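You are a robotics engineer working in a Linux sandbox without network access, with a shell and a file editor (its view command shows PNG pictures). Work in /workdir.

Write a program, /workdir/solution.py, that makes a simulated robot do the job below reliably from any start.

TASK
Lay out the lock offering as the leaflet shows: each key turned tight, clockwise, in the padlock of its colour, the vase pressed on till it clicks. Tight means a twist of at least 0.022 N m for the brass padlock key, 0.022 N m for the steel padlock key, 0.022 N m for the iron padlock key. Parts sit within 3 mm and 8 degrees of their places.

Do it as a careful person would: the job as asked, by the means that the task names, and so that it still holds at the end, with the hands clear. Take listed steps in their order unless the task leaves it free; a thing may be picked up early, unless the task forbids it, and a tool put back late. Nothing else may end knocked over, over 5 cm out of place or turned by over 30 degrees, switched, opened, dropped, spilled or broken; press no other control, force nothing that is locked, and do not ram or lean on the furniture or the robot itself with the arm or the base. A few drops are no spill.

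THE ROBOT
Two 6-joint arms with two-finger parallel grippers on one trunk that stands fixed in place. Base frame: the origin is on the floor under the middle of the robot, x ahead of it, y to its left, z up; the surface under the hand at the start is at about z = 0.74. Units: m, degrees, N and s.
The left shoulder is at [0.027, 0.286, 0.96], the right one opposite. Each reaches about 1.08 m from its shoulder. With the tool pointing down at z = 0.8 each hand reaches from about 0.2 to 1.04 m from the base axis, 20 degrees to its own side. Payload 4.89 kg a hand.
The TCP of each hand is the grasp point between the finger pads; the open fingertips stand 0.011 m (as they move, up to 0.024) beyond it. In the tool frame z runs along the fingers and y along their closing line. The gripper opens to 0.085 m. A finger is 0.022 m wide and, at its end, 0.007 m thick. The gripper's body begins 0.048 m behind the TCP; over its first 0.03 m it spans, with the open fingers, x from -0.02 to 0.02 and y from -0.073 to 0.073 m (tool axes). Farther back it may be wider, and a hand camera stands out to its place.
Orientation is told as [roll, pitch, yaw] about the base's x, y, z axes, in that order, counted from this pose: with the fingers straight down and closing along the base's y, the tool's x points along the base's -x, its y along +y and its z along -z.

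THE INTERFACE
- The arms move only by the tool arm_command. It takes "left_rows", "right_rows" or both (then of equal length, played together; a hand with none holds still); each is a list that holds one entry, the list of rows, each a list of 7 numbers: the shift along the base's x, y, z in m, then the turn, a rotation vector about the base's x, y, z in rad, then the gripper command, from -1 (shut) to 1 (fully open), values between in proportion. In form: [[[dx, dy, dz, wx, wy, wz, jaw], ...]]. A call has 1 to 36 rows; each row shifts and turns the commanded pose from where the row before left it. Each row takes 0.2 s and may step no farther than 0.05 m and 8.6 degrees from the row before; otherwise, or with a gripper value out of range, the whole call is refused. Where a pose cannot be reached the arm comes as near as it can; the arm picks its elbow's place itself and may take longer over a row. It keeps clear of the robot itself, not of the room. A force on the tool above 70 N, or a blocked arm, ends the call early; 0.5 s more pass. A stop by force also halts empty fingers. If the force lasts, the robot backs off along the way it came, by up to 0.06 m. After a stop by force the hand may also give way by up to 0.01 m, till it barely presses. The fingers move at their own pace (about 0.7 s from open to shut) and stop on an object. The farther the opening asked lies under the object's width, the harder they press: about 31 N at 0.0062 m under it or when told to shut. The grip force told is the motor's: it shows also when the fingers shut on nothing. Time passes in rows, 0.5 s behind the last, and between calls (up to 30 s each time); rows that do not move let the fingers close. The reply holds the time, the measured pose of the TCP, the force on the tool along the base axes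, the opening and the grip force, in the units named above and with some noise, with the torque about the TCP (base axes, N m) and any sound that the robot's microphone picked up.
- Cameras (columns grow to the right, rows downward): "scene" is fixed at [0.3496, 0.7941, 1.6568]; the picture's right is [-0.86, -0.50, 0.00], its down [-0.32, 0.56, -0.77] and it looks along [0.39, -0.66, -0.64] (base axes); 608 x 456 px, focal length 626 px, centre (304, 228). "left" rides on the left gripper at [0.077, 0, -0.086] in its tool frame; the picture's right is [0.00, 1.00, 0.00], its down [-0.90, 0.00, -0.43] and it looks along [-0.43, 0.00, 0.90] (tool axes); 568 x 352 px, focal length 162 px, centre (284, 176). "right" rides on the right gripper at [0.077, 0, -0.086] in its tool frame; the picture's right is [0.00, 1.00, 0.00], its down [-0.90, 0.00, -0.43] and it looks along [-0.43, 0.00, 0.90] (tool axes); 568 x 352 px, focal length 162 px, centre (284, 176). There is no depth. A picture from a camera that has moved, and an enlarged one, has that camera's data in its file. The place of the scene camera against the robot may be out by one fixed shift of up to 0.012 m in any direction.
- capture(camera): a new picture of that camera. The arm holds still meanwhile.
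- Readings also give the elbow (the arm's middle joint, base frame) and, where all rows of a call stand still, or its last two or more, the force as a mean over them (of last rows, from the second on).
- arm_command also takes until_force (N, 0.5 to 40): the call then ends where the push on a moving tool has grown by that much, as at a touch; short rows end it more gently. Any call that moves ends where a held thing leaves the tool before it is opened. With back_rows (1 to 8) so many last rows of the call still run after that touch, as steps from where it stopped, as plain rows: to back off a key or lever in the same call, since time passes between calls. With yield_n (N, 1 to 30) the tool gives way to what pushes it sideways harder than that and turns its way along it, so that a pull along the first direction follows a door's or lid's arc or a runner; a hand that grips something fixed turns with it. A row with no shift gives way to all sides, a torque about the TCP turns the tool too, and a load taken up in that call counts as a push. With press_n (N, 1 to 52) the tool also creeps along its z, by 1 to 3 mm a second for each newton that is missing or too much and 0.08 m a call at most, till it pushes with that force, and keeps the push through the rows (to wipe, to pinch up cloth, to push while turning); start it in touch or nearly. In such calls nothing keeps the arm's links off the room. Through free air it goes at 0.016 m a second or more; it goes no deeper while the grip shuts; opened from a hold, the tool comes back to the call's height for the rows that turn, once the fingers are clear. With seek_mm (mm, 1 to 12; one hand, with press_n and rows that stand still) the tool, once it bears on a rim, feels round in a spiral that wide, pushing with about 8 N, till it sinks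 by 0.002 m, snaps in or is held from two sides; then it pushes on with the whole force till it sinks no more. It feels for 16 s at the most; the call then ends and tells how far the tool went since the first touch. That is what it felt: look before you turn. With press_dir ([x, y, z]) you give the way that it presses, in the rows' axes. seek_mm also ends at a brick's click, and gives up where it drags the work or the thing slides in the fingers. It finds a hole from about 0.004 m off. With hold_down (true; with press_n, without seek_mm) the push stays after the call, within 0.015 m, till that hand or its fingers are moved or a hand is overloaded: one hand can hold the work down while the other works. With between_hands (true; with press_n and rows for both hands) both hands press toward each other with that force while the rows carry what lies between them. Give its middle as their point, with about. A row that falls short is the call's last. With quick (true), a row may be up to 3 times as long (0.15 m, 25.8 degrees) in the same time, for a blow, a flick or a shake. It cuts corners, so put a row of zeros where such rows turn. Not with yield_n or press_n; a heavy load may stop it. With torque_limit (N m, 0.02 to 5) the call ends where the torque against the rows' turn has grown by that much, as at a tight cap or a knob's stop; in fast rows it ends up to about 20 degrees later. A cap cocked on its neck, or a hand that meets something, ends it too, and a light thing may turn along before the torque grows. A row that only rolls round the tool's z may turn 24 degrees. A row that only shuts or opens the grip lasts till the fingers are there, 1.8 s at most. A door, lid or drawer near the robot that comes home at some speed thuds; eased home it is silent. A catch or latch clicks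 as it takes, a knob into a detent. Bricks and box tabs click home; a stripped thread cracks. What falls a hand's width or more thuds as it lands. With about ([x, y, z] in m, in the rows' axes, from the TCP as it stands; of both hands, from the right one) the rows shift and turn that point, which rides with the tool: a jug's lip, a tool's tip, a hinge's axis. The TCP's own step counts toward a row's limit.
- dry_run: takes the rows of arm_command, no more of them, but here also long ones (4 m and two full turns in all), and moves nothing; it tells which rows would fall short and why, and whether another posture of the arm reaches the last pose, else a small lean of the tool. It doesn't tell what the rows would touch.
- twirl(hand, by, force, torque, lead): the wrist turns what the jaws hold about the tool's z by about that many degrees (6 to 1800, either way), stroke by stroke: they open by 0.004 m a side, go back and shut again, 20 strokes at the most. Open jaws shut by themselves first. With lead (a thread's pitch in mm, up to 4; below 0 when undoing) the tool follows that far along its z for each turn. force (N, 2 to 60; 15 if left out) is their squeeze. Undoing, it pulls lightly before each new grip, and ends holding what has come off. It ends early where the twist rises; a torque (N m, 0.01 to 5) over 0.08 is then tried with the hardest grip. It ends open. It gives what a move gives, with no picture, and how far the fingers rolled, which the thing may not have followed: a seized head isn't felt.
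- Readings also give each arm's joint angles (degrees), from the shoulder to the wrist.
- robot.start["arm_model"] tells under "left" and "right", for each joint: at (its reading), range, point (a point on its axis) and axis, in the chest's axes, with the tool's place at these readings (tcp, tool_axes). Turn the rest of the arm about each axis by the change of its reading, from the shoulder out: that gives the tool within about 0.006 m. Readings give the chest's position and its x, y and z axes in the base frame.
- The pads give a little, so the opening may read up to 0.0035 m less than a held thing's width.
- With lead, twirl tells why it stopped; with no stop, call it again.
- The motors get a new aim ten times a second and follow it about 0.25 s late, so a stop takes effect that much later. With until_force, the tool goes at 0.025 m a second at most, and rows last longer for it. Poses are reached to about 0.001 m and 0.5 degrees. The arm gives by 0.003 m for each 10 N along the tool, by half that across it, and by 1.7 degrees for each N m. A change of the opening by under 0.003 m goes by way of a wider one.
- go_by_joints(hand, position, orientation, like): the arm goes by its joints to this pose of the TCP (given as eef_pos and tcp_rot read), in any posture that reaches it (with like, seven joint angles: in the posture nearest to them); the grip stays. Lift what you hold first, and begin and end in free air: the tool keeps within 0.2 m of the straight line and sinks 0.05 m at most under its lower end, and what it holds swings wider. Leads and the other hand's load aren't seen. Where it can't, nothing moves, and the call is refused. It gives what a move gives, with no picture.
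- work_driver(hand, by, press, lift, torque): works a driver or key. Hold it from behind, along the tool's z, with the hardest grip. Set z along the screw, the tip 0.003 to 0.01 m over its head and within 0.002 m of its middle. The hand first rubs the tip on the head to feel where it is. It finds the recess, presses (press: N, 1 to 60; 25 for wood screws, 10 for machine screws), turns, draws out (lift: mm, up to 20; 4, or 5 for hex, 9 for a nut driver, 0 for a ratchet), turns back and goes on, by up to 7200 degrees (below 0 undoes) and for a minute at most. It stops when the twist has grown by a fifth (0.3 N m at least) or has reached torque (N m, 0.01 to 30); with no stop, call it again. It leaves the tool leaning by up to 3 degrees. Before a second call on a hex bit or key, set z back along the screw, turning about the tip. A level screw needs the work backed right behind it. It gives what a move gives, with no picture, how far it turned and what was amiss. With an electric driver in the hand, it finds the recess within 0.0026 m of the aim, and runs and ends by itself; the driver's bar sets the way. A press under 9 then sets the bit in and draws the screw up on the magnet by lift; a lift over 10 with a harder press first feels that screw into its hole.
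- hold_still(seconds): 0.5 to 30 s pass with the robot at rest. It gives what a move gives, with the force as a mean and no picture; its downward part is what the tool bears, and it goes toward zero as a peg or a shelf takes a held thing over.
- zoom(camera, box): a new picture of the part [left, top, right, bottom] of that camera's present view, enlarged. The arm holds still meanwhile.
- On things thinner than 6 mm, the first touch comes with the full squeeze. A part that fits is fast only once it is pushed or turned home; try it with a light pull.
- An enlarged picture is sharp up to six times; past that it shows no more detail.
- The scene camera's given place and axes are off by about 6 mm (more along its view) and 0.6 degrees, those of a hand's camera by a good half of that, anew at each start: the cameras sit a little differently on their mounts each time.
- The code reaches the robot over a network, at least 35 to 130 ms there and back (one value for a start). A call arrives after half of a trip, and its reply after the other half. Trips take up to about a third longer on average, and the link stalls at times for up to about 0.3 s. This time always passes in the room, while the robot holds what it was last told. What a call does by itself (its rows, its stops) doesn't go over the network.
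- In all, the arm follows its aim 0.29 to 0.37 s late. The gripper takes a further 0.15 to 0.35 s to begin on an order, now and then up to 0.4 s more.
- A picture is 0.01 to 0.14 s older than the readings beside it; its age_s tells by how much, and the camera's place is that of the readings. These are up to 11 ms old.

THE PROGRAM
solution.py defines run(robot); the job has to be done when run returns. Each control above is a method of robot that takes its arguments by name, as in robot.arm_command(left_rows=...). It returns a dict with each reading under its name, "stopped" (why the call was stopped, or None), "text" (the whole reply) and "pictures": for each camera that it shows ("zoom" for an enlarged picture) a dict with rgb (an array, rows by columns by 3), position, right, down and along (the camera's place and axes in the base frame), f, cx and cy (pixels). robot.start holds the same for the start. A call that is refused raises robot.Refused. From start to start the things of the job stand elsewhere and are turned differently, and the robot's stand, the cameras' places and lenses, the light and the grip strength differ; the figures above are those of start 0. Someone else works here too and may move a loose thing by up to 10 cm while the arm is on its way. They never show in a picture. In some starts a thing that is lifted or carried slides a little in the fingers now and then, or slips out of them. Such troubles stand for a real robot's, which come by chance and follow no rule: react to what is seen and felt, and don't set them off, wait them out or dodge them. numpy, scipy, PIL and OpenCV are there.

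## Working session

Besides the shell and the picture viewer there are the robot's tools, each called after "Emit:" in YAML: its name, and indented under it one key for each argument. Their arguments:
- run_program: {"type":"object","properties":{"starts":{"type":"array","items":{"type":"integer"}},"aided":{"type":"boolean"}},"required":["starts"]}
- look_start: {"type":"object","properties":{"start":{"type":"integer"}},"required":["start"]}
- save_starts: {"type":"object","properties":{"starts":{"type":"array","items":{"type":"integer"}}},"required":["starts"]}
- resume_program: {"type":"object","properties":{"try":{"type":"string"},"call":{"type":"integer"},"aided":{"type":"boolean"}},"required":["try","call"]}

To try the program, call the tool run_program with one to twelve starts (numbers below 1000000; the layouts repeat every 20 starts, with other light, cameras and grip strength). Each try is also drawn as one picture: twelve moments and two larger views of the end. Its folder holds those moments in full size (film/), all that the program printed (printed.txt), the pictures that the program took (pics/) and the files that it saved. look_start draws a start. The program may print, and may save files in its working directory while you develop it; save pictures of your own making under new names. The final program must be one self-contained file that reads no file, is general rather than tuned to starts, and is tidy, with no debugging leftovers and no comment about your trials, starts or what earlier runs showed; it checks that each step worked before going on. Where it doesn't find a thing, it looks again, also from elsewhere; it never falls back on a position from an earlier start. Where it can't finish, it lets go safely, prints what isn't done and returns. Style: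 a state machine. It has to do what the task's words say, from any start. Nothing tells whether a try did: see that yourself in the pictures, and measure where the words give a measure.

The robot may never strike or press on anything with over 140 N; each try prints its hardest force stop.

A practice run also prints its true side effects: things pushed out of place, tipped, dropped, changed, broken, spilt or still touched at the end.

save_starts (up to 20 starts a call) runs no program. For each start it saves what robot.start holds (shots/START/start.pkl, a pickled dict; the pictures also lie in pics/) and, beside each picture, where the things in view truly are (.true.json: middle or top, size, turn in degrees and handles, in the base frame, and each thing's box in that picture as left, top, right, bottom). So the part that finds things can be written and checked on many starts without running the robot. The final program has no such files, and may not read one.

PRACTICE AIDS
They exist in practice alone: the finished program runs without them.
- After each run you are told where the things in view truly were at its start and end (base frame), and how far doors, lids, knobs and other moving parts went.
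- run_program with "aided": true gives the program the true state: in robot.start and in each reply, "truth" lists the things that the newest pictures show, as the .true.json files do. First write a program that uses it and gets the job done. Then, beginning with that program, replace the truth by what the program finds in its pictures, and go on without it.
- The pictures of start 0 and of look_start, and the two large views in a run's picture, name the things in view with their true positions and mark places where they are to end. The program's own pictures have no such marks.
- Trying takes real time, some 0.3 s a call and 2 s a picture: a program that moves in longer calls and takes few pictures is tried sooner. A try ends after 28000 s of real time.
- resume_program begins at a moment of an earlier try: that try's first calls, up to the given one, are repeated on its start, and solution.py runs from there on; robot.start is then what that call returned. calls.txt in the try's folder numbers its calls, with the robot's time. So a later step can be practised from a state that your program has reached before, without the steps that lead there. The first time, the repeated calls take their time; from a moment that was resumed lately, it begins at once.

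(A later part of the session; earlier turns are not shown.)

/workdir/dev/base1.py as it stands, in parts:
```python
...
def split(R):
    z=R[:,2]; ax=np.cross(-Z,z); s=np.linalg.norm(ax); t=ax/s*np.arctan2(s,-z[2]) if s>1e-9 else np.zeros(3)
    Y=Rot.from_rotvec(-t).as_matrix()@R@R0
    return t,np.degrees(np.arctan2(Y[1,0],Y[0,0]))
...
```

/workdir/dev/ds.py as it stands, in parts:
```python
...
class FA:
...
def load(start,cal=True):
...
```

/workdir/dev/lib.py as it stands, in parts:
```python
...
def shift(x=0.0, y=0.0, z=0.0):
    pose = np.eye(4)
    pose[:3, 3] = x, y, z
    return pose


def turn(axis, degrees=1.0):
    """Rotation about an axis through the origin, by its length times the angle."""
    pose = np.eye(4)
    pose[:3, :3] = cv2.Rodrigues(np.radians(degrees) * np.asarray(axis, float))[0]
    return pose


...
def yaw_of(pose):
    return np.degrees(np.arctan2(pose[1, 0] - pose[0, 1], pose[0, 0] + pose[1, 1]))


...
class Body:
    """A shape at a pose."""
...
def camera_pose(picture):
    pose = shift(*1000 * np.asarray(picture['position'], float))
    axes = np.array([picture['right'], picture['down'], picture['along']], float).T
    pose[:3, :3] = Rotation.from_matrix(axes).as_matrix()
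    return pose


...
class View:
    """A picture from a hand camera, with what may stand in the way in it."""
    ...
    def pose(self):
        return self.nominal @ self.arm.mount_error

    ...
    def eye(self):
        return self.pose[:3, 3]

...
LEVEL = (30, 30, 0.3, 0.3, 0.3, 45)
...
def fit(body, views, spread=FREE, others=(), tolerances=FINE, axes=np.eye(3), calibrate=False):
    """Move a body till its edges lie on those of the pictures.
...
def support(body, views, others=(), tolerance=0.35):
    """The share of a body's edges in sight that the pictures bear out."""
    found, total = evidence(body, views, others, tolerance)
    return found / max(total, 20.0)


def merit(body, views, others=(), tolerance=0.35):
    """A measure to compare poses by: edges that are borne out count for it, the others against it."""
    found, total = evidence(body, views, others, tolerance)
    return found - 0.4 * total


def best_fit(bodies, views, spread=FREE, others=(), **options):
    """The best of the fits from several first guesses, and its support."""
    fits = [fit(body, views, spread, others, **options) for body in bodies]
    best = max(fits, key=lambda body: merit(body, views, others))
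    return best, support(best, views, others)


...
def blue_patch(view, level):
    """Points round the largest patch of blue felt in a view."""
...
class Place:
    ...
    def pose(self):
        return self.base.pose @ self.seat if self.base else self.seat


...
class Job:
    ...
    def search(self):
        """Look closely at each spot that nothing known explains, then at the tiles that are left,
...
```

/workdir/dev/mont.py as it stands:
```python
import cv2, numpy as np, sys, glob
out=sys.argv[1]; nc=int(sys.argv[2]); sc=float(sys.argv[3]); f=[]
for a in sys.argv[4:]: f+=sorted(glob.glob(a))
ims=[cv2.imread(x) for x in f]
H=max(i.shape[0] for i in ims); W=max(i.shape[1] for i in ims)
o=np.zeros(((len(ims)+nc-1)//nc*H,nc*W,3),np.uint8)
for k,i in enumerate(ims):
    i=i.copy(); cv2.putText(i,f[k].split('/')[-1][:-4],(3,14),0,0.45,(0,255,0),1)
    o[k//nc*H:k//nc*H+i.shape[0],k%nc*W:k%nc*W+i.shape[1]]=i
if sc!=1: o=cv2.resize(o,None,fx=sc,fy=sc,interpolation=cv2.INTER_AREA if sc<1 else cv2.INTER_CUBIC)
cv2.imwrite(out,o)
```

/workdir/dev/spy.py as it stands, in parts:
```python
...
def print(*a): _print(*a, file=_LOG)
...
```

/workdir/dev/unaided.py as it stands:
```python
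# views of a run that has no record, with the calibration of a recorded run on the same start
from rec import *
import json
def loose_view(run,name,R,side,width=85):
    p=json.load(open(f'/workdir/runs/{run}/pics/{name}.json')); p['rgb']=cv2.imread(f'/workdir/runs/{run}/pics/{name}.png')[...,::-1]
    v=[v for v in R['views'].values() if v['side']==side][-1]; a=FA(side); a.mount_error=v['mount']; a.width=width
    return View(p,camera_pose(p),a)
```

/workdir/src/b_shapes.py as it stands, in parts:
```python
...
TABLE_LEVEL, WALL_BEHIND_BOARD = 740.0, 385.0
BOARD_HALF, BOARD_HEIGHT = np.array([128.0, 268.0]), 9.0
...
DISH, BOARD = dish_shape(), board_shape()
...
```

View /tmp/b252.png

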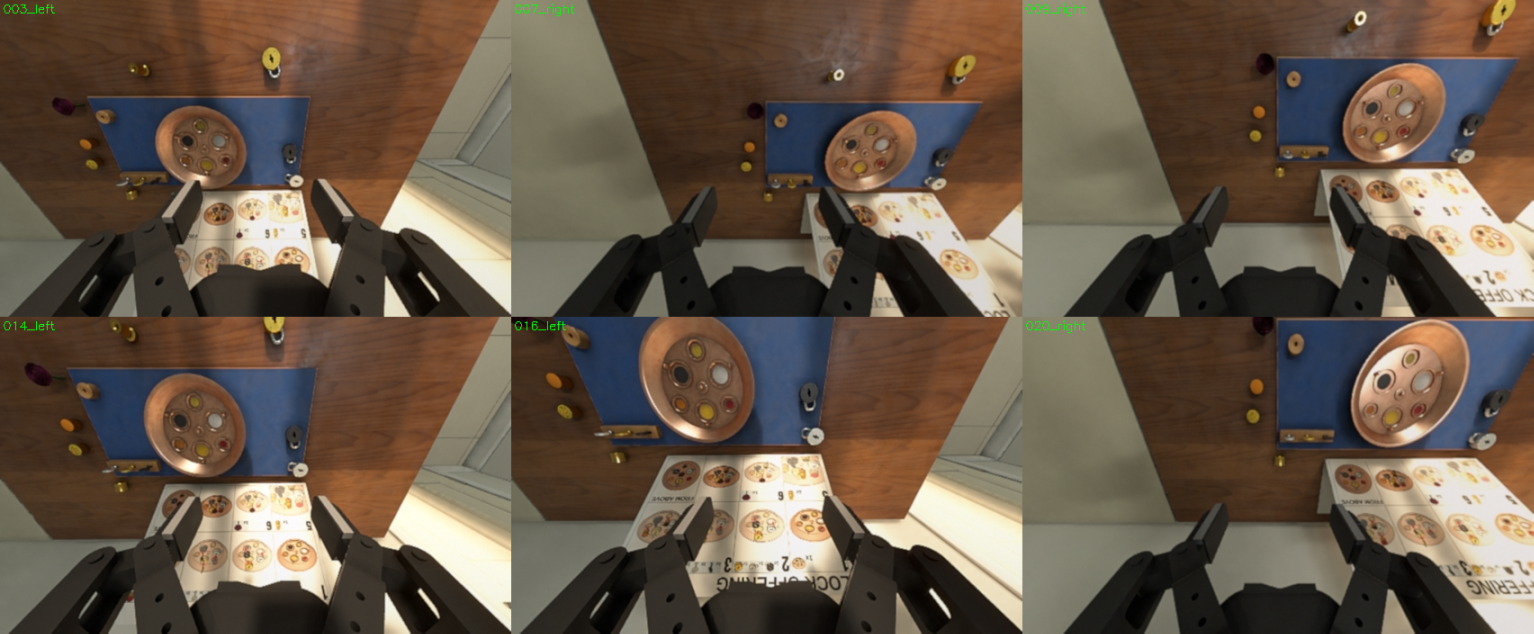

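```bash
cd /workdir && cat src/d_view.py; cat dev/rec.py
```

```text
# --------------------------------------------------------------------------- pictures

def sample(image, pixels):
    """Bilinear samples of an image at pixel places of shape (rows, columns, 2)."""
    return cv2.remap(image, pixels.astype(np.float32), None, cv2.INTER_LINEAR,
                     borderMode=cv2.BORDER_REPLICATE)


def edge_field(rgb, blur=0.8):
    """Per pixel: the three entries of the colour gradient's tensor, and the brightness."""
    smooth = cv2.GaussianBlur(rgb, (0, 0), blur)
    du, dv = (cv2.Scharr(smooth, -1, *order, scale=1 / 32) for order in ((1, 0), (0, 1)))
    light = np.sqrt((cv2.GaussianBlur(rgb, (0, 0), 2.0) ** 2).sum(axis=-1)) + 30
    return np.dstack([(du * du).sum(axis=-1), (du * dv).sum(axis=-1), (dv * dv).sum(axis=-1), light])


def slope_across(field, nu, nv):
    """The colour gradient along a normal; it fades for edges that run another way."""
    uu, uv, vv = field[..., 0], field[..., 1], field[..., 2]
    across = nu * nu * uu + 2 * nu * nv * uv + nv * nv * vv
    return np.sqrt((across - 4 * (uu + vv - across)).clip(0))


def edge_strength(slope, light):
    contrast = slope / light
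    return contrast ** 2 / (contrast ** 2 + 0.018 ** 2)


class View:
    """A picture from a hand camera, with what may stand in the way in it."""

    def __init__(self, picture, nominal, arm):
        self.rgb = np.asarray(picture['rgb'], np.float32)
        self.size = np.array(self.rgb.shape[1::-1])
        self.focal, self.centre = picture['f'], np.array([picture['cx'], picture['cy']]) - 0.5
        self.nominal, self.arm = nominal, arm
        self.tool = nominal @ inverse(CAMERA_MOUNT)
        self.screens = [Body(hand_shape(round(arm.width)), self.tool)]
        self.pictures, self.fields = {None: self.rgb}, {}

    def picture(self, tints=None):
        if tints not in self.pictures:
            self.pictures[tints] = tints(self.rgb)
        return self.pictures[tints]

    def field(self, tints=None):
        if tints not in self.fields:
            self.fields[tints] = edge_field(self.picture(tints))
        return self.fields[tints]

    @property
    def pose(self):
        return self.nominal @ self.arm.mount_error

    @property
    def eye(self):
        return self.pose[:3, 3]

    def project(self, points):
        pose = self.pose
        seen = (points - pose[:3, 3]) @ pose[:3, :3]
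        return self.centre + self.focal * seen[..., :2] / seen[..., 2:].clip(1e-3)

    def pixel_size(self, point):
        return (point - self.eye) @ self.pose[:3, 2] / self.focal

    def on_level(self, pixels, height):
        """Where the rays through the pixels meet a level plane."""
        rays = np.insert((pixels - self.centre) / self.focal, 2, 1, axis=-1) @ self.pose[:3, :3].T
        return self.eye + rays * (height - self.eye[2]) / rays[..., 2:].clip(None, -1e-3)

    def shows(self, points, others=(), border=2):
        pixels = self.project(points)
        shown = np.all((pixels > border) & (pixels < self.size - 1 - border), axis=-1)
        for body in (*self.screens, *others):
            if shown.any():
                shown[shown] = ~body.hides(points[shown], self.eye)
        return shown

    def outline(self, body, others=()):
        """A body's edge samples in sight, with their pixels, their normals in the picture, the
        directions in space that these stand for, and the pixels to a millimetre along them."""
        edges = body.edges(self.eye)
        edges = edges[self.shows(edges[:, :3], others)]
        points, tangents = edges[:, :3], edges[:, 3:6]
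        pixels = self.project(points)
        normals = unit(self.project(points + 0.1 * tangents) - pixels)[:, ::-1] * [-1, 1]
        aside = np.cross(tangents, unit(points - self.eye))
        weights = edges[:, 6] * np.linalg.norm(aside, axis=1)
        aside = unit(aside)
        scale = np.sum((self.project(points + 0.1 * aside) - pixels) * normals, axis=1) / 0.1
        return points, weights, pixels, normals, aside * np.sign(scale)[:, None], np.abs(scale)

    def edges_near(self, pixels, normals, reach, tints):
        """Offsets and strengths of the picture's edges along each normal."""
        steps = np.arange(-reach - 1, reach + 2)
        field = sample(self.field(tints), pixels[:, None] + steps[:, None] * normals[:, None])
        slope = slope_across(field, normals[:, :1], normals[:, 1:])
        before, here, after = slope[:, :-2], slope[:, 1:-1], slope[:, 2:]
        peak = (here > before) & (here >= after)
        bend = np.where(peak, 2 * here - before - after, np.inf)
        return (steps[1:-1] + 0.5 * (after - before) / bend,
                peak * edge_strength(here, field[:, 1:-1, 3]))

    def colours(self, points):
        return sample(self.rgb, self.project(points)[None])[0]

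    def overhead(self, centre, reach, cell, tints=None):
        """The picture as it lies on the level plane through centre: x to the right, y downward."""
        count = int(reach / cell)
        steps = np.arange(-count, count + 1) * cell
        points = centre + np.dstack([*np.meshgrid(steps, steps), np.zeros((len(steps),) * 2)])
        blur = max(0.3, 0.45 * cell / self.pixel_size(centre))
        return sample(cv2.GaussianBlur(self.picture(tints), (0, 0), blur), self.project(points)), points

    def cover(self, solids, grow):
        """Mask of the pixels that posed solids cover, grown by so many pixels."""
        mask = np.zeros(self.rgb.shape[:2], np.uint8)
        frame = np.float32([(0, 0), (1, 0), (1, 1), (0, 1)] * self.size)
        for pose, solid in solids:
            points = carry(pose, solid.skin())
            depth = (points - self.eye) @ self.pose[:3, 2] - 20
            front, back = depth > 0, depth <= 0
            share = depth[front, None] / (depth[front, None] - depth[back])
            cuts = points[front, None] + share[..., None] * (points[back] - points[front, None])
            pixels = self.project(np.vstack([points[front], cuts.reshape(-1, 3)]))
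            if len(pixels) > 2:
                area, shown = cv2.intersectConvexConvex(cv2.convexHull(np.float32(pixels)), frame)
                if area > 0:
                    cv2.fillConvexPoly(mask, np.rint(shown).astype(np.int32), 1)
        return cv2.dilate(mask, np.ones((2 * grow + 1,) * 2)) > 0


# --------------------------------------------------------------------------- fitting shapes

FREE = (30, 30, 10, 25, 25, 45)     # how far a fit may go: along x, y, z and about x, y, z
RESTING = (10, 10, 4, 10, 10, 20)
LEVEL = (30, 30, 0.3, 0.3, 0.3, 45)
STANDING = (30, 30, 0.01, 0.01, 0.01, 45)
MOUNT_SPREAD = (2.5, 2.5, 6, 0.3, 0.3, 0.3)
COARSE, ROUGH, FINE = (2.5, 1.6, 1.0, 0.5, 0.3, 0.2), (1.8, 1.0, 0.5, 0.3), (1.2, 0.6, 0.3, 0.2)


def nudged(pose, step, about):
    return shift(*step[:3]) @ turn_about(about, step[3:]) @ pose


def matches(body, view, others, tolerance):
    """Edge samples of a body with the picture's edges that may belong to them, in millimetres."""
    points, weights, pixels, normals, aside, scale = view.outline(body, others)
    if len(points) < 8:
        return None
    width = max(tolerance * (2.5 if body.shape.tints else 1), 0.7 / np.median(scale))
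    offsets, strengths = view.edges_near(pixels, normals, int(2.5 * width * np.median(scale)) + 1,
                                         body.shape.tints)
    return points, weights, aside, offsets / scale[:, None], strengths, width


def effects(points, aside, about, axes):
    """How far small shifts and turns in the given axes move edge samples sideways."""
    return np.c_[aside @ axes, np.radians(np.cross(points - about, aside)) @ axes]


def fit(body, views, spread=FREE, others=(), tolerances=FINE, axes=np.eye(3), calibrate=False):
    """Move a body till its edges lie on those of the pictures.
    With calibrate, the camera's place on the hand is found along with it."""
    stiffness = 1 / np.square(np.r_[spread, MOUNT_SPREAD if calibrate else ()])
    body, gone = Body(body.shape, body.pose), np.zeros(len(stiffness))
    for tolerance in tolerances:
        middle, terms = body.middle, []
        for view in views:
            match = matches(body, view, others, tolerance)
            if match:
                points, weights, aside, *edges = match
                effect = effects(points, aside, middle, axes)
                if calibrate:
                    effect = np.c_[effect, -effects(points, aside, view.eye, view.pose[:3, :3])]
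                terms.append((effect, weights, *edges))
        step = np.zeros(len(stiffness))
        for _ in range(8):
            normal, pull = np.diag(stiffness), -stiffness * gone
            for effect, weights, offsets, strengths, width in terms:
                misses = (offsets - (effect @ step)[:, None]) / width
                belief = strengths * np.exp(-0.5 * misses ** 2)
                belief *= (weights / (belief.sum(axis=1) + 0.3) / (2 * width) ** 2)[:, None]
                normal += effect.T @ (effect * belief.sum(axis=1, keepdims=True))
                pull += effect.T @ (belief * offsets).sum(axis=1)
            step = np.linalg.solve(normal, pull)
        gone += step
        body.pose = nudged(body.pose, np.r_[axes @ step[:3], axes @ step[3:6]], middle)
        if calibrate:
            arm = views[0].arm
            arm.mount_error = arm.mount_error @ nudged(IDENTITY, step[6:], np.zeros(3))
    return body


def findings(body, views, others, tolerance):
    """For a body's edge samples in sight: their weights, how well the pictures bear each out,
    and the direction across each."""
    rows = [np.zeros((0, 5))]
    for view in views:
        match = matches(body, view, others, tolerance)
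        if match:
            _, weights, aside, offsets, strengths, width = match
            found = np.max(strengths * np.exp(-0.5 * (offsets / width) ** 2), axis=1)
            rows.append(np.c_[weights, found, aside])
    rows = np.vstack(rows)
    return rows[:, 0], rows[:, 1], rows[:, 2:]


def evidence(body, views, others=(), tolerance=0.35):
    """How much of a body's edges the pictures bear out, and how much of them is in sight."""
    weights, found, _ = findings(body, views, others, tolerance)
    return weights @ found, weights.sum()


def credit(body, views, others=(), tolerance=0.35):
    """The support of a body in the level direction where it is least: a straight edge of
    something else, or a glimpse, earns none."""
    weights, found, aside = findings(body, views, others, tolerance)
    angles = np.arange(0, np.pi, np.pi / 12)
    shares = weights[:, None] * (unit(aside[:, :2]) @ [np.cos(angles), np.sin(angles)]) ** 4
    return np.min(found @ shares / (shares.sum(axis=0) + 6))


def support(body, views, others=(), tolerance=0.35):
    """The share of a body's edges in sight that the pictures bear out."""
    found, total = evidence(body, views, others, tolerance)
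    return found / max(total, 20.0)


def merit(body, views, others=(), tolerance=0.35):
    """A measure to compare poses by: edges that are borne out count for it, the others against it."""
    found, total = evidence(body, views, others, tolerance)
    return found - 0.4 * total


def best_fit(bodies, views, spread=FREE, others=(), **options):
    """The best of the fits from several first guesses, and its support."""
    fits = [fit(body, views, spread, others, **options) for body in bodies]
    best = max(fits, key=lambda body: merit(body, views, others))
    return best, support(best, views, others)


WAYS = 12       # the directions of edges that a scan tells apart


def level_cells(view, points, tangents, centre, cell):
    """Where a view sees edge samples on the level through centre: their cells and directions."""
    here, ahead = (view.on_level(view.project(points + s * tangents), centre[2])[:, :2] for s in (0, 0.1))
    way = np.arctan2(*(ahead - here).T[::-1]) / np.pi + 0.5
    return np.rint((here - centre[:2]) / cell).astype(int), np.rint(way * WAYS).astype(int) % WAYS


def edge_maps(view, centre, count, cell, tints, others):
    """For each direction, the cells round centre in which the view has an edge of no known body."""
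    picture, points = view.overhead(centre, (count + 0.5) * cell, cell, tints)
    field, pixels = edge_field(picture, 0.6), view.project(points)
    others = () if tints else others
    screens = [*view.screens, *(body for body in others if body.shape is LEAFLET)]
    covered = view.cover([(body.pose, solid) for body in screens for solid in body.shape.solids[:8]], 3)
    shown = np.all((pixels > 1) & (pixels < view.size - 2), axis=-1)
    shown &= sample(np.uint8(covered), pixels) == 0
    known = np.zeros((WAYS, *shown.shape), np.uint8)
    for body in others:
        places, tangents, _ = np.hsplit(body.edges(view.eye), (3, 6))
        for along in range(-2, 3):
            cells, way = level_cells(view, places + along * cell * tangents, tangents, centre, cell)
            near = np.abs(cells).max(axis=1, initial=0) <= count
            known[way[near], count + cells[near, 1], count + cells[near, 0]] = 1
    known |= np.roll(known, 1, axis=0) | np.roll(known, -1, axis=0)
    block, maps = np.ones((3, 3)), []
    for way, angle in enumerate(np.arange(WAYS) * np.pi / WAYS):
        strength = edge_strength(slope_across(field, np.cos(angle), np.sin(angle)), 1.5 * field[..., 3])
        maps.append(cv2.dilate(strength * shown * (1 - 0.8 * cv2.dilate(known[way], block)), block))
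    return np.float32(maps - 0.7 * np.mean(maps, axis=0))


def scan(views, bodies, reach, cell, others=(), rises=(0,)):
    """Slide bodies that share their middle up to reach over each of some levels round it;
    gives each at the place where its edges agree best with the views, with a score."""
    shape, centre, span = bodies[0].shape, bodies[0].middle, int(reach / cell)
    border = int(np.linalg.norm(shape.high - shape.low) / cell * 0.75)
    volumes = np.zeros((len(bodies), len(rises), 2 * span + 1, 2 * span + 1), np.float32)
    for view in views:
        maps = edge_maps(view, centre, border + span, cell, shape.tints, others)
        windows = np.lib.stride_tricks.sliding_window_view(maps, (2 * span + 1,) * 2, axis=(1, 2))
        parallax, _ = level_cells(view, centre + np.outer(rises, Z), X, centre, cell)
        for body, volume in zip(bodies, volumes):
            edges = body.edges(view.eye)
            edges = edges[::len(edges) // 90 + 1]
            cells, way = level_cells(view, edges[:, :3], edges[:, 3:6], centre, cell)
            columns, rows = (border + cells.clip(-border, border)).T
            weights = np.float32(edges[:, 6] / edges[:, 6].sum())
            scores = np.tensordot(weights, windows[way, rows, columns], 1)
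            scores = cv2.GaussianBlur(scores, (3, 3), 0)
            volume += [np.roll(scores, -step[::-1], axis=(0, 1)) for step in parallax]
    found = []
    for body, volume in zip(bodies, volumes):
        level, row, column = np.unravel_index(np.argmax(volume), volume.shape)
        moved = shift((column - span) * cell, (row - span) * cell, rises[level]) @ body.pose
        found.append((volume.max() / len(views), Body(shape, moved)))
    return found


# recorded runs: views and worlds
import sys,glob,pickle; sys.path.insert(0,'/workdir/dev')
from ds import *
cv2.setNumThreads(1)
SH={s.name:s for s in (BOARD,DISH,LEAFLET,WALL,KEY,PADLOCK,CUP,VASE,ROSE)}
_R={}
def rec(d):
    if d not in _R: _R[d]=pickle.load(open(f'/workdir/runs/{d}/rec.pkl','rb'))
    return _R[d]
def view(R,n):
    v=R['views'][n]; a=FA(v['side']); a.mount_error=v['mount']; a.width=v['width']
    w=View(dict(rgb=cv2.imdecode(v['jpg'],1)[...,::-1],f=v['f'],cx=v['cx'],cy=v['cy']),v['nominal'],a); w.call=n; return w
def world_of(e):
    w=World()
    for n,p,c,b in e['world']:
        if n in ('board','dish','leaflet','wall'): setattr(w,n,Body(SH[n],p))
        else: w.parts.append(Part(SH[n],p,colour=c)); w.parts[-1].seated=b
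    for p in w.parts:
        if p.seated: p.base=w.find(PADLOCK,p.colour) if p.shape is KEY else w.find(VASE) if p.shape is ROSE else w.dish
    return w
def centre(b): return carry(b.pose,{'padlock':(10,0,9),'key':(0,0,23.1)}.get(b.shape.name,b.shape.middle))
def unknown(e,w,slack=6):
    """true parts that the world does not have"""
    return {n:t for n,t in e['truth'].items() if shape_of(n) and not any(p.shape is shape_of(n) and np.linalg.norm(centre(p)-1e3*np.array(t['centre']))<slack for p in w.parts)}
```

```bash
cd /workdir/dev && sed -n 1,60p ds.py | head -60; grep -n "BOARD" ../src/b_shapes.py; cat > fb.py <<'EOF'
# board scores on the first wide pictures of runs
from unaided import *
import re
def first_views(run,n=2,skip=0):
    names=sorted([os.path.basename(p)[:-4] for p in glob.glob(f'/workdir/runs/{run}/pics/*.png') if re.search(r'_(left|right)\.png',p) and not os.path.basename(p).startswith('000')],key=lambda s:int(s.split('_')[0]))[skip:skip+n]
    out=[]
    for name in names:
        p=json.load(open(f'/workdir/runs/{run}/pics/{name}.json')); p['rgb']=cv2.imread(f'/workdir/runs/{run}/pics/{name}.png')[...,::-1]
        a=FA(name.split('_')[1]); a.mount_error=np.eye(4); a.width=85
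        out.append(View(p,camera_pose(p),a))
    return out
def score(views,table=TABLE_LEVEL):
    points = np.vstack([blue_patch(view, table + BOARD_HEIGHT) for view in views])
    middle, sides, angle = cv2.minAreaRect(points)
    angle += 90 * (sides[0] > sides[1])
    guesses = [Body(BOARD, shift(*middle, table) @ turn(Z, angle + flip)) for flip in (0, 180)]
    board, sc = best_fit(guesses, views, LEVEL, tolerances=(10, 6, 3, 2, 1))
    return board,sc,sorted(sides),guesses
if __name__=='__main__':
    import os
    for d in sorted(glob.glob('/workdir/runs/03[45]_*')+glob.glob('/workdir/runs/029_*')):
        run=os.path.basename(d); v=first_views(run)
        if len(v)<2: continue
        b,sc,sides,g=score(v)
        fits=[fit(x,v,LEVEL,tolerances=(10,6,3,2,1)) for x in g]
        print(run,'%.2f'%sc,'wide %.2f'%support(b,v,(),2.5),np.round(sides),b.pose[:3,3].round(0),round(yaw_of(b.pose),1),'merits',[round(merit(f,v)) for f in fits],[round(merit(f,v,(),2.5)) for f in fits])
EOF
sed -i '2a import os' fb.py; OMP_NUM_THREADS=1 python3 fb.py
```

```text
import sys,glob,pickle,json; sys.path.insert(0,'/workdir/dev')
from lib import *
from dm import mont
class FA:
    def __init__(s,side): s.side=side; s.mount_error=np.eye(4); s.width=85
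def load(start,cal=True):
    f=glob.glob(f'/workdir/runs/01[56]_start{start}/data.pkl')[0]; d=pickle.load(open(f,'rb')); arms={s:FA(s) for s in SIDES}; V=[]
    for v in d['views']:
        w=View(dict(rgb=cv2.imdecode(v['jpg'],1)[...,::-1],f=v['f'],cx=v['cx'],cy=v['cy']),v['nominal'],arms[v['side']]); w.tag=v['tag']; V.append(w)
    T=d['truth']; t=T['copper lock dish']; dish=Body(DISH,shift(t['centre'][0]*1e3,t['centre'][1]*1e3,749)@turn(Z,t['yaw']+90)); dishes={}
    if cal:
        for s,a in arms.items():
            vs=[v for v in V if v.tag=='dish' and v.arm is a]
            dishes[s]=fit(dish,vs,(30,30,3,.2,.2,30),tolerances=(2.5,1.6,1,.5,.3,.2),calibrate=True)
            vs+=[v for v in V if v.tag=='tile' and v.arm is a and v.shows(carry(dish.pose,ring(60,18))).mean()>.5]
            dishes[s]=fit(dishes[s],vs,(30,30,1,.05,.05,30),tolerances=(2.5,1.6,1,.5,.3,.2),calibrate=True)
    return V,T,arms,dishes
STARTS=[0,1,2,3,4,5,6,7,8,10,11,12,13,14,16,18]
def draw(v,bodies,sc=1,others=(),crop=None,txt=''):
    im=v.rgb[...,::-1].clip(0,255).astype(np.uint8); o=np.zeros(2)
    if crop is not None:
        c=v.project(bodies[0].middle); o=np.clip(c-crop/2,0,v.size-crop).astype(int); im=im[o[1]:o[1]+crop,o[0]:o[0]+crop]
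    im=cv2.resize(im,None,fx=sc,fy=sc,interpolation=cv2.INTER_CUBIC)
    for b in bodies:
        for p in v.outline(b,others)[2]: cv2.circle(im,tuple(np.rint(((p-o+.5)*sc-.5)*16).astype(int)),12,(0,255,0),-1,cv2.LINE_AA,4)
    cv2.putText(im,txt,(3,16),0,.55,(0,255,255),2)
    return im
def show(p): return f"({p[0,3]:.1f},{p[1,3]:.1f},{p[2,3]:.1f}) yaw {yaw_of(p):.1f} tilt {tilt_of(p):.1f}"

def shape_of(n): return KEY if 'key' in n else PADLOCK if 'padlock' in n else CUP if 'cup' in n else VASE if 'vase' in n else ROSE if 'rose' in n else None
def true_body(t):
    sh=shape_of(t['name']); c=1e3*np.array(t['centre']); z=1e3*t['foot_top_z'][0]
    return Body(sh,shift(c[0],c[1],z)@turn(Z,t['yaw'])@shift(-10*(sh is PADLOCK)))
def rect(v,pose,xr,zr,k=12,normal=None):
    """picture on the plane through pose's z axis facing the eye"""
    z=pose[:3,2]; n=v.eye-pose[:3,3] if normal is None else normal; x=unit(np.cross(z,n))
    a=np.arange(xr[0],xr[1],1/k); b=np.arange(zr[1],zr[0],-1/k)
    P=pose[:3,3]+a[None,:,None]*x+b[:,None,None]*z
    im=sample(v.rgb,v.project(P))[...,::-1]; im=(255*(im/255)**.7).astype(np.uint8).copy(); g=im.copy()
    for t in range(int(xr[0]),int(xr[1])):
        if t%5==0: cv2.line(g,(int((t-xr[0])*k),0),(int((t-xr[0])*k),9999),(0,255,0) if t else (0,0,255),1); cv2.putText(im,str(t),(int((t-xr[0])*k),12),0,.4,(255,255,255))
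    for t in range(int(zr[0]),int(zr[1])):
        if t%5==0: cv2.line(g,(0,int((zr[1]-t)*k)),(9999,int((zr[1]-t)*k)),(0,255,0),1); cv2.putText(im,str(t),(0,int((zr[1]-t)*k)),0,.4,(255,255,255))
    return cv2.addWeighted(im,.7,g,.3,0)
def old_views(f):
    V=[]; arms={s:FA(s) for s in SIDES}
    for p in pickle.load(open(f,'rb')):
        a=arms[p['hand']]; a.width=1e3*p.get('w',.085); n=camera_pose(p); T=shift(*1e3*p['pose'][0]); T[:3,:3]=p['pose'][1]; n[:3,3]=(T@CAMERA_MOUNT)[:3,3]
        v=View(p,n,a); v.tag=p['tag']; V.append(v)
    return V,arms
def mkworld(V,T,D=None):
    w=World(); wide=[v for v in V if v.tag=='wide']; w.board=find_board(wide[:2],740)
    w.leaflet=find_leaflet(wide,w.board); w.dish=D['right'] if D else None
    w.parts=[Part(KEY,w.board.pose@p) for p in RACK_SLOTS]
    return w
3:TABLE_LEVEL, WALL_BEHIND_BOARD = 740.0, 385.0
4:BOARD_HALF, BOARD_HEIGHT = np.array([128.0, 268.0]), 9.0
9:RACK_SLOTS = [shift(92, -195 + 45 * slot, BOARD_HEIGHT + 3) @ turn(Z, 90) for slot in (-1, 0, 1)]
46:    felt = Block((*-BOARD_HALF, 0), (*BOARD_HALF, BOARD_HEIGHT), (1, 0, 0), spacing=8)
47:    rack = Block((78, -261, BOARD_HEIGHT), (106, -129, 25.3), (1, 0.5, 0.5), spacing=3)
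49:                  shift(-85, -232, BOARD_HEIGHT))
100:DISH, BOARD = dish_shape(), board_shape()
029_start160 0.48 wide 0.54 [246. 532.] [834. -36. 740.] 0.1 merits [54, -141] [95, -103]
029_start161 0.45 wide 0.52 [250. 536.] [682. -35. 740.] -0.3 merits [-203, 47] [-110, 114]
029_start162 0.51 wide 0.59 [250. 531.] [643.  27. 740.] -1.3 merits [-188, 104] [-104, 183]
029_start164 0.41 wide 0.47 [252. 540.] [795.  70. 740.] -0.4 merits [-156, 10] [-102, 62]
029_start165 0.39 wide 0.46 [251. 531.] [736. -75. 740.] 0.1 merits [-5, -159] [54, -105]
029_start166 0.46 wide 0.52 [252. 537.] [839. -36. 740.] 0.3 merits [38, -158] [84, -121]
029_start168 0.43 wide 0.47 [249. 533.] [781.  15. 740.] -0.1 merits [26, -183] [64, -143]
029_start169 0.38 wide 0.48 [256. 545.] [634.  15. 740.] -0.3 merits [-15, -169] [79, -95]
029_start170 0.37 wide 0.46 [256. 549.] [683.  65. 740.] -0.8 merits [-226, -26] [-153, 56]
029_start173 0.37 wide 0.42 [252. 541.] [829.  62. 740.] 0.0 merits [-190, -20] [-164, 14]
029_start176 0.49 wide 0.56 [253. 533.] [686. -35. 740.] 0.1 merits [83, -184] [156, -114]
029_start178 0.43 wide 0.51 [251. 532.] [683.  64. 740.] 0.3 merits [31, -189] [111, -108]
034_start240 0.53 wide 0.57 [249. 534.] [838. -34. 740.] 0.1 merits [87, -164] [116, -123]
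034_start241 0.33 wide 0.42 [256. 543.] [688. -39. 740.] 0.1 merits [-66, -228] [21, -166]
034_start242 0.54 wide 0.62 [252. 535.] [641.  24. 740.] -1.5 merits [-203, 136] [-114, 214]
034_start243 0.41 wide 0.49 [252. 548.] [683. 113. 740.] -0.2 merits [-210, 10] [-142, 89]
034_start244 0.38 wide 0.45 [259. 540.] [799.  71. 740.] -0.6 merits [-15, -168] [39, -130]
034_start245 0.37 wide 0.43 [258. 535.] [742. -77. 740.] 0.6 merits [-31, -203] [24, -141]
034_start246 0.44 wide 0.50 [245. 534.] [830. -36. 740.] 0.7 merits [-144, 29] [-106, 71]
034_start247 0.38 wide 0.44 [259. 540.] [779. 122. 740.] -2.3 merits [-215, -18] [-172, 30]
034_start248 0.43 wide 0.48 [256. 536.] [780.  14. 740.] 0.3 merits [23, -169] [72, -132]
034_start249 0.45 wide 0.54 [249. 538.] [633.  13. 740.] -0.1 merits [46, -137] [133, -65]
034_start250 0.43 wide 0.50 [251. 541.] [690.  66. 740.] -0.3 merits [29, -229] [97, -159]
034_start251 0.36 wide 0.44 [251. 543.] [687. 117. 740.] 0.2 merits [-36, -200] [34, -134]
035_start252 0.35 wide 0.41 [260. 541.] [681.  64. 741.] -0.1 merits [-222, -49] [-163, 10]
035_start253 0.52 wide 0.57 [250. 531.] [832.  67. 740.] 0.7 merits [81, -140] [116, -112]
035_start254 0.49 wide 0.55 [251. 539.] [734.  69. 740.] -0.3 merits [85, -135] [146, -87]
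035_start255 0.46 wide 0.53 [248. 530.] [686.  17. 740.] -0.4 merits [-140, 60] [-59, 129]
035_start256 0.47 wide 0.54 [249. 536.] [683. -36. 740.] -0.3 merits [63, -168] [136, -100]
035_start257 0.45 wide 0.53 [252. 535.] [790.  61. 740.] -0.9 merits [-138, 47] [-98, 110]
035_start258 0.40 wide 0.49 [253. 541.] [684.  65. 740.] -0.4 merits [-164, -2] [-88, 90]
035_start259 0.33 wide 0.39 [260. 539.] [728. -33. 740.] 1.6 merits [-238, -61] [-202, -6]
```

```bash
cd /workdir && ls runs/035_start253/pics | grep png | sort -V | tr '\n' ' ' | tail -c 1900; echo; sed -n 130,311p src/e_world.py
```

```text
zoom.png 408_zoom.png 410_zoom.png 413_zoom.png 428_zoom.png 429_zoom.png 431_zoom.png 441_zoom.png 444_zoom.png 446_zoom.png 479_zoom.png 481_zoom.png 483_zoom.png 496_zoom.png 498_zoom.png 501_zoom.png 518_zoom.png 521_zoom.png 523_zoom.png 525_zoom.png 527_zoom.png 529_right.png 531_right.png 533_right.png 536_left.png 538_left.png 540_left.png 542_zoom.png 545_zoom.png 548_zoom.png 550_zoom.png 552_zoom.png 569_zoom.png 572_zoom.png 574_zoom.png 576_zoom.png 578_zoom.png 580_right.png 582_right.png 584_right.png 587_left.png 589_left.png 591_left.png 593_zoom.png 595_zoom.png 599_zoom.png 601_zoom.png 604_zoom.png 616_zoom.png 617_zoom.png 619_zoom.png 625_zoom.png 627_zoom.png 635_zoom.png 637_zoom.png 640_zoom.png 652_zoom.png 654_zoom.png 665_zoom.png 667_zoom.png 669_zoom.png 681_zoom.png 682_zoom.png 684_zoom.png 694_zoom.png 696_zoom.png 699_zoom.png 702_zoom.png 704_zoom.png 706_zoom.png 708_zoom.png 711_zoom.png 714_zoom.png 716_zoom.png 719_zoom.png 732_zoom.png 734_zoom.png 736_zoom.png 737_zoom.png 747_zoom.png 749_zoom.png 753_zoom.png 755_zoom.png 757_zoom.png 759_zoom.png 761_zoom.png 763_zoom.png 765_zoom.png 767_zoom.png 769_zoom.png 771_zoom.png 773_zoom.png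 775_zoom.png 778_zoom.png 780_zoom.png 782_zoom.png 784_zoom.png 786_zoom.png 788_zoom.png 790_zoom.png 792_zoom.png 794_zoom.png 796_zoom.png 798_zoom.png 800_zoom.png 803_zoom.png 805_zoom.png 807_zoom.png 809_zoom.png 811_zoom.png 813_zoom.png 815_zoom.png 830_zoom.png 832_zoom.png 843_zoom.png 845_zoom.png 848_zoom.png 860_zoom.png 862_zoom.png 872_zoom.png 874_zoom.png 876_zoom.png 889_zoom.png 890_zoom.png 892_zoom.png 898_zoom.png 900_zoom.png 903_zoom.png 919_zoom.png 920_zoom.png 922_zoom.png 933_zoom.png 936_zoom.png 938_zoom.png 954_zoom.png 956_zoom.png 957_zoom.png 959_zoom.png 960_zoom.png 966_zoom.png 967_zoom.png 974_zoom.png 976_zoom.png 978_zoom.png 980_zoom.png 982_zoom.png 
        paper[view.cover([(view.tool, solid) for solid in view.screens[0].shape.solids], 2)] = np.nan
        paper[[0, -1]], paper[:, [0, -1]] = np.nan, np.nan
        a, b = (sample(paper, view.project(np.einsum('nij,mj->nmi', poses[:, :3, :3], points)
                                           + poses[:, None, :3, 3])) for points in (inner, outer))
        scores += np.nansum(a - b, axis=1)
    return fit(Body(LEAFLET, poses[np.argmax(scores)]), views, LEVEL, tolerances=(6, 3, 2))


def dish_turn(dish, view, others=()):
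    """Of the dish's three like turns, the one in which its discs have their colours."""
    def agreement(pose):
        points = np.array([(pose @ seat_frame(colour))[:3, 3] for colour in SEATS])
        shown = view.shows(points, others)
        return -sum(colour_cost(colour, shade)
                    for colour, shade, seen in zip(SEATS, view.colours(points), shown) if seen)
    return Body(DISH, max((dish.pose @ turn(Z, third) for third in (0, 120, 240)), key=agreement))


def find_dish(view, near, reach):
    rough = Body(DISH, shift(*near))
    for step, reach, cell in ((15, reach, 3.0), (4, 15, 1.5)):
        turned = [Body(DISH, rough.pose @ turn(Z, angle)) for angle in range(0, 120, step)]
        _, rough = max(scan([view], turned, reach, cell), key=lambda entry: entry[0])
    dish, score = best_fit([rough], [view], (30, 30, 5, 0.1, 0.1, 30), tolerances=COARSE)
    dish = dish_turn(dish, view)
    return Body(DISH, shift(*dish.pose[:2, 3], near[2]) @ turn(Z, yaw_of(dish.pose))), score


def colour_cost(colour, shade):
    """How badly a seen colour goes with a name."""
    red, green, blue = np.asarray(shade, float) + 4
    if colour in FILLS:
        return abs(green / red - {'kumkum': 0.28, 'turmeric': 0.58, 'rice': 0.79}[colour]) / 0.14
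    yellow = (green - blue) / (green + blue)
    if colour == 'brass':
        return max(0.0, 0.42 - yellow) / 0.12
    light = np.log(green / 100)
    return max(0.0, yellow - 0.12) / 0.12 + max(0.0, 0.4 + (light if colour == 'iron' else -light)) / 0.3


def settled(world, body, views, others):
    """The body standing or lying on a level, if the views agree with that as well;
    otherwise it is set on the ground if it is all but there."""
    shape, pose = body.shape, body.pose
    if shape.symmetry > 2 and tilt_of(pose) > 14:
        pose = pose @ turn(Z, np.degrees(np.arctan2(-pose[2, 0], pose[2, 1])))
    ups = np.vstack([Z, shape.lying[2, :3] @ shape.like_turns[:, :3, :3]]) @ pose[:3, :3].T
    up = ups[np.argmax(ups[:, 2])]
    level = Body(shape, turn_about(body.middle, unit(np.cross(up, Z)), angle_between(up, Z)) @ pose)
    if angle_between(up, Z) < 14 and abs(world.gap_under(level)) < 3:
        level = fit(Body(shape, shift(z=-world.gap_under(level)) @ level.pose), views, STANDING, others)
        if support(level, views, others, 0.6) > support(body, views, others, 0.6) - 0.12:
            return level
    gap = world.gap_under(body)
    return Body(shape, shift(z=-gap if abs(gap) < 2.5 else 0) @ pose)


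def leanings(most):
    """Turns that point z in all directions up to a tilt, about 15 degrees apart."""
    counts = {tilt: max(1, round(24 * np.sin(np.radians(tilt)))) for tilt in range(0, most + 1, 15)}
    return [turn(Z, 360 * k / count) @ turn(X, tilt) for tilt, count in counts.items() for k in range(count)]


def keyhole_shade(pose, views, others):
    """How light the middle of a padlock's face is against the rest of it: about 0 at a keyhole,
    1 on a plain back, and in between where no view shows that face."""
    patches = [carry(pose, patch) for patch in (patch_of((1, 2.5, 4), PADLOCK_HEIGHT), PADLOCK.patch)]
    shades = []
    for view in views:
        middle, rest = (patch[view.shows(patch, others)] for patch in patches)
        if min(len(middle), len(rest)) > 10 and angle_between(view.eye - middle[0], pose[:3, 2]) < 72:
            shades.append(np.percentile(view.colours(middle).sum(axis=1), 15)
                          / (np.percentile(view.colours(rest).sum(axis=1), 30) + 1))
    return np.mean(shades or [0.7])


def completed(shape, piece, views, others):
    """The whole padlock or key, from its round body or bow: which way the rest of it points,
    and which face of a padlock has the keyhole."""
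    if shape is piece.shape:
        return piece
    flip = turn_about(piece.shape.middle, X, 180)
    facing = (views[0].eye + views[-1].eye - 2 * piece.middle) @ piece.pose[:3, 2] > 0
    frame = inverse(BOW_FRAME) if shape is KEY else IDENTITY if facing else flip
    guesses = [Body(shape, piece.pose @ turn(Z, angle) @ frame) for angle in range(0, 360, 10)]
    guesses.sort(key=lambda guess: -merit(guess, views, others, 0.9))
    body, _ = best_fit(guesses[:3], views, RESTING, others, tolerances=ROUGH)
    faces = body.pose, body.pose @ flip
    if shape is PADLOCK and np.argmin([keyhole_shade(face, views, others) for face in faces]):
        return fit(Body(shape, faces[1]), views, RESTING, others)
    return body


def bulk_of(body):
    """Of a key the bow, else the whole body."""
    return Body(BOW, body.pose @ BOW_FRAME) if body.shape is KEY else body


def plausible(world, body, views, others):
    """Whether the body rests on something, lies in nothing, and is pink only if a rose."""
    def gap(points):
        return min(points[:, 2].min() - world.table, *(other.distance(points).min() for other in others))

    bulk = bulk_of(body) if tilt_of(body.pose) < 20 else body
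    if gap(body.skin) > 6 or gap(np.vstack([bulk.skin, bulk.middle])) < -3.5 or world.gap_under(bulk) < -12:
        return False
    solid = max(body.shape.solids, key=lambda solid: np.prod(solid.high - solid.low))
    pink = np.hstack([view.picture(rose_tints)[view.cover([(body.pose, solid)], 0), 0] > 30
                      for view in views])
    return len(pink) > 0 and (pink.mean() > 0.5) == (body.shape is ROSE)


def likely_poses(world, views, point, shape, reach, others):
    """The few unlike poses near a point in which a round shape agrees best with the views."""
    grounds = world.ground(point + ring(reach, 0, 20))
    found = []
    for level in np.arange(grounds.min() + 9, grounds.max() + 46, 16):
        bodies = [Body(shape, shift(*point[:2], level) @ leaning @ shift(*-shape.middle))
                  for leaning in leanings(90 if shape in ROUND_PIECES.values() else 180)]
        found += scan(views, bodies, reach, 1.25, others, (-6, -2, 2, 6))
    unlike = []
    for _, body in sorted(found, key=lambda entry: -entry[0]):
        if len(unlike) < 10 and body.skin[:, 2].min() > grounds.min() - 5 and all(
                np.linalg.norm(body.middle - other.middle) > 6
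                or angle_between(body.pose[:3, 2], other.pose[:3, 2]) > 20 for other in unlike):
            unlike.append(body)
    return unlike


def recognise(world, views, point, shapes, reach=25, but=()):
    """The body, among the shapes, that best explains the views near a point, and its credit."""
    others = world.bodies(*but)
    found = [(None, 0.0)]
    for shape in shapes:
        guesses = likely_poses(world, views, point, ROUND_PIECES.get(shape, shape), reach, others)
        fits = [fit(guess, views, RESTING, others, ROUGH) for guess in guesses]
        fits.sort(key=lambda body: -merit(body, views, others))
        bodies = [completed(shape, body, views, others) for body in fits[:3]]
        found += [(body, credit(body, views, others)) for body in bodies
                  if plausible(world, body, views, others)]
        if max(score for _, score in found) > SURE:
            break
    body, score = max(found, key=lambda entry: entry[1])
    return (settled(world, body, views, others), score) if body else (None, score)


def tiles_round(world, centre):
    """Points that cover the table round a centre, also under the dish's rim and at the leaflet's
    foot: first those about the dish, then from near to far."""
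    steps = 70.0 * np.arange(-5, 6)
    points = np.array([(centre[0] + x, centre[1] + y, 0) for x in steps for y in steps])
    points[:, 2] = world.ground(points) + 12
    points = np.vstack([points, carry(world.dish.pose, ring(DISH_RADIUS - 4, 5, 60)[:-1]),
                        carry(world.leaflet.pose, [(-30, y, 12) for y in steps[2:-2]])])
    points = points[world.on_table(points) & (world.leaflet.distance(points) > 15) & (points[:, 0] < 1060)]
    about_dish = world.dish_distance(points) < DISH_RADIUS + 15
    return list(points[np.argsort(np.linalg.norm((points - centre)[:, :2], axis=1) - 100 * about_dish)])


def spots(world, view, threshold=0.1):
    """Points on the table where the view shows round edges that no known thing explains."""
    felt = BOARD.solids[0]
    size = view.pixel_size(view.on_level(view.size / 2, world.table))
    known = [(body.pose, solid) for body in [*view.screens, *world.bodies()]
             for solid in body.shape.solids if solid is not felt]
    board = [(world.board.pose, felt)]
    hidden = view.cover(known, int(3 / size) + 2)
    hidden |= view.cover(board, 3) & cv2.dilate(1 - view.cover(board, 0).astype(np.uint8),
                                                np.ones((3, 3)), iterations=int(6 / size) + 2).astype(bool)
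    field = view.field()
    tensor = field[..., :3] / field[..., 3:] ** 2
    energy = tensor[..., :1] + tensor[..., 2:]
    tensor = tensor / (energy + 0.035 ** 2 * size) * ~hidden[..., None]
    uu, uv, vv = np.moveaxis(cv2.GaussianBlur(tensor, (0, 0), 13 / size), -1, 0)
    roundness = (uu + vv) / 2 - np.hypot((uu - vv) / 2, uv)
    window = np.ones((2 * int(18 / size) + 1,) * 2)
    rows, columns = np.nonzero((roundness >= cv2.dilate(roundness, window)) & (roundness > threshold))
    points = view.on_level(np.c_[columns, rows], world.table + 20)
    on_table = world.on_table(points)
    return list(zip(roundness[rows, columns][on_table], points[on_table]))
```

```bash
cd /workdir && p=runs/035_start253/pics; python3 dev/mont.py /tmp/m253.png 4 0.62 $p/747_zoom.png $p/749_zoom.png $p/753_zoom.png $p/755_zoom.png $p/757_zoom.png $p/759_zoom.png $p/761_zoom.png $p/809_zoom.png $p/811_zoom.png $p/813_zoom.png $p/815_zoom.png $p/830_zoom.png; sed -n 1,200p src/c_arm.py | grep -n "def look" -A32
```

```text
156:    def look(self, point, span):
157-        """An enlarged view of the field, span high, round a point."""
158-        seen = carry(inverse(self.pose @ CAMERA_MOUNT @ self.mount_error), point)
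159-        middle = self.size / 2 + self.focal * seen[:2] / seen[2]
160-        half = self.focal * span * np.linalg.norm(seen) / seen[2] ** 2 / 2
161-        half = np.clip(half / self.size[1], 1 / 12, 1 / 2) * self.size
162-        middle = np.clip(middle, half, self.size - half)
163-        box = [int(round(edge)) for edge in np.r_[middle - half, middle + half]]
164-        return self.view_of(self.robot.zoom(camera=self.side, box=box)['pictures']['zoom'])
165-
166-    def capture(self):
167-        return self.view_of(self.robot.capture(camera=self.side)['pictures'][self.side])
168-
169-    def view_of(self, picture):
170-        return View(picture, shift(*-self.picture_offset) @ camera_pose(picture), self)
171-
172-
```

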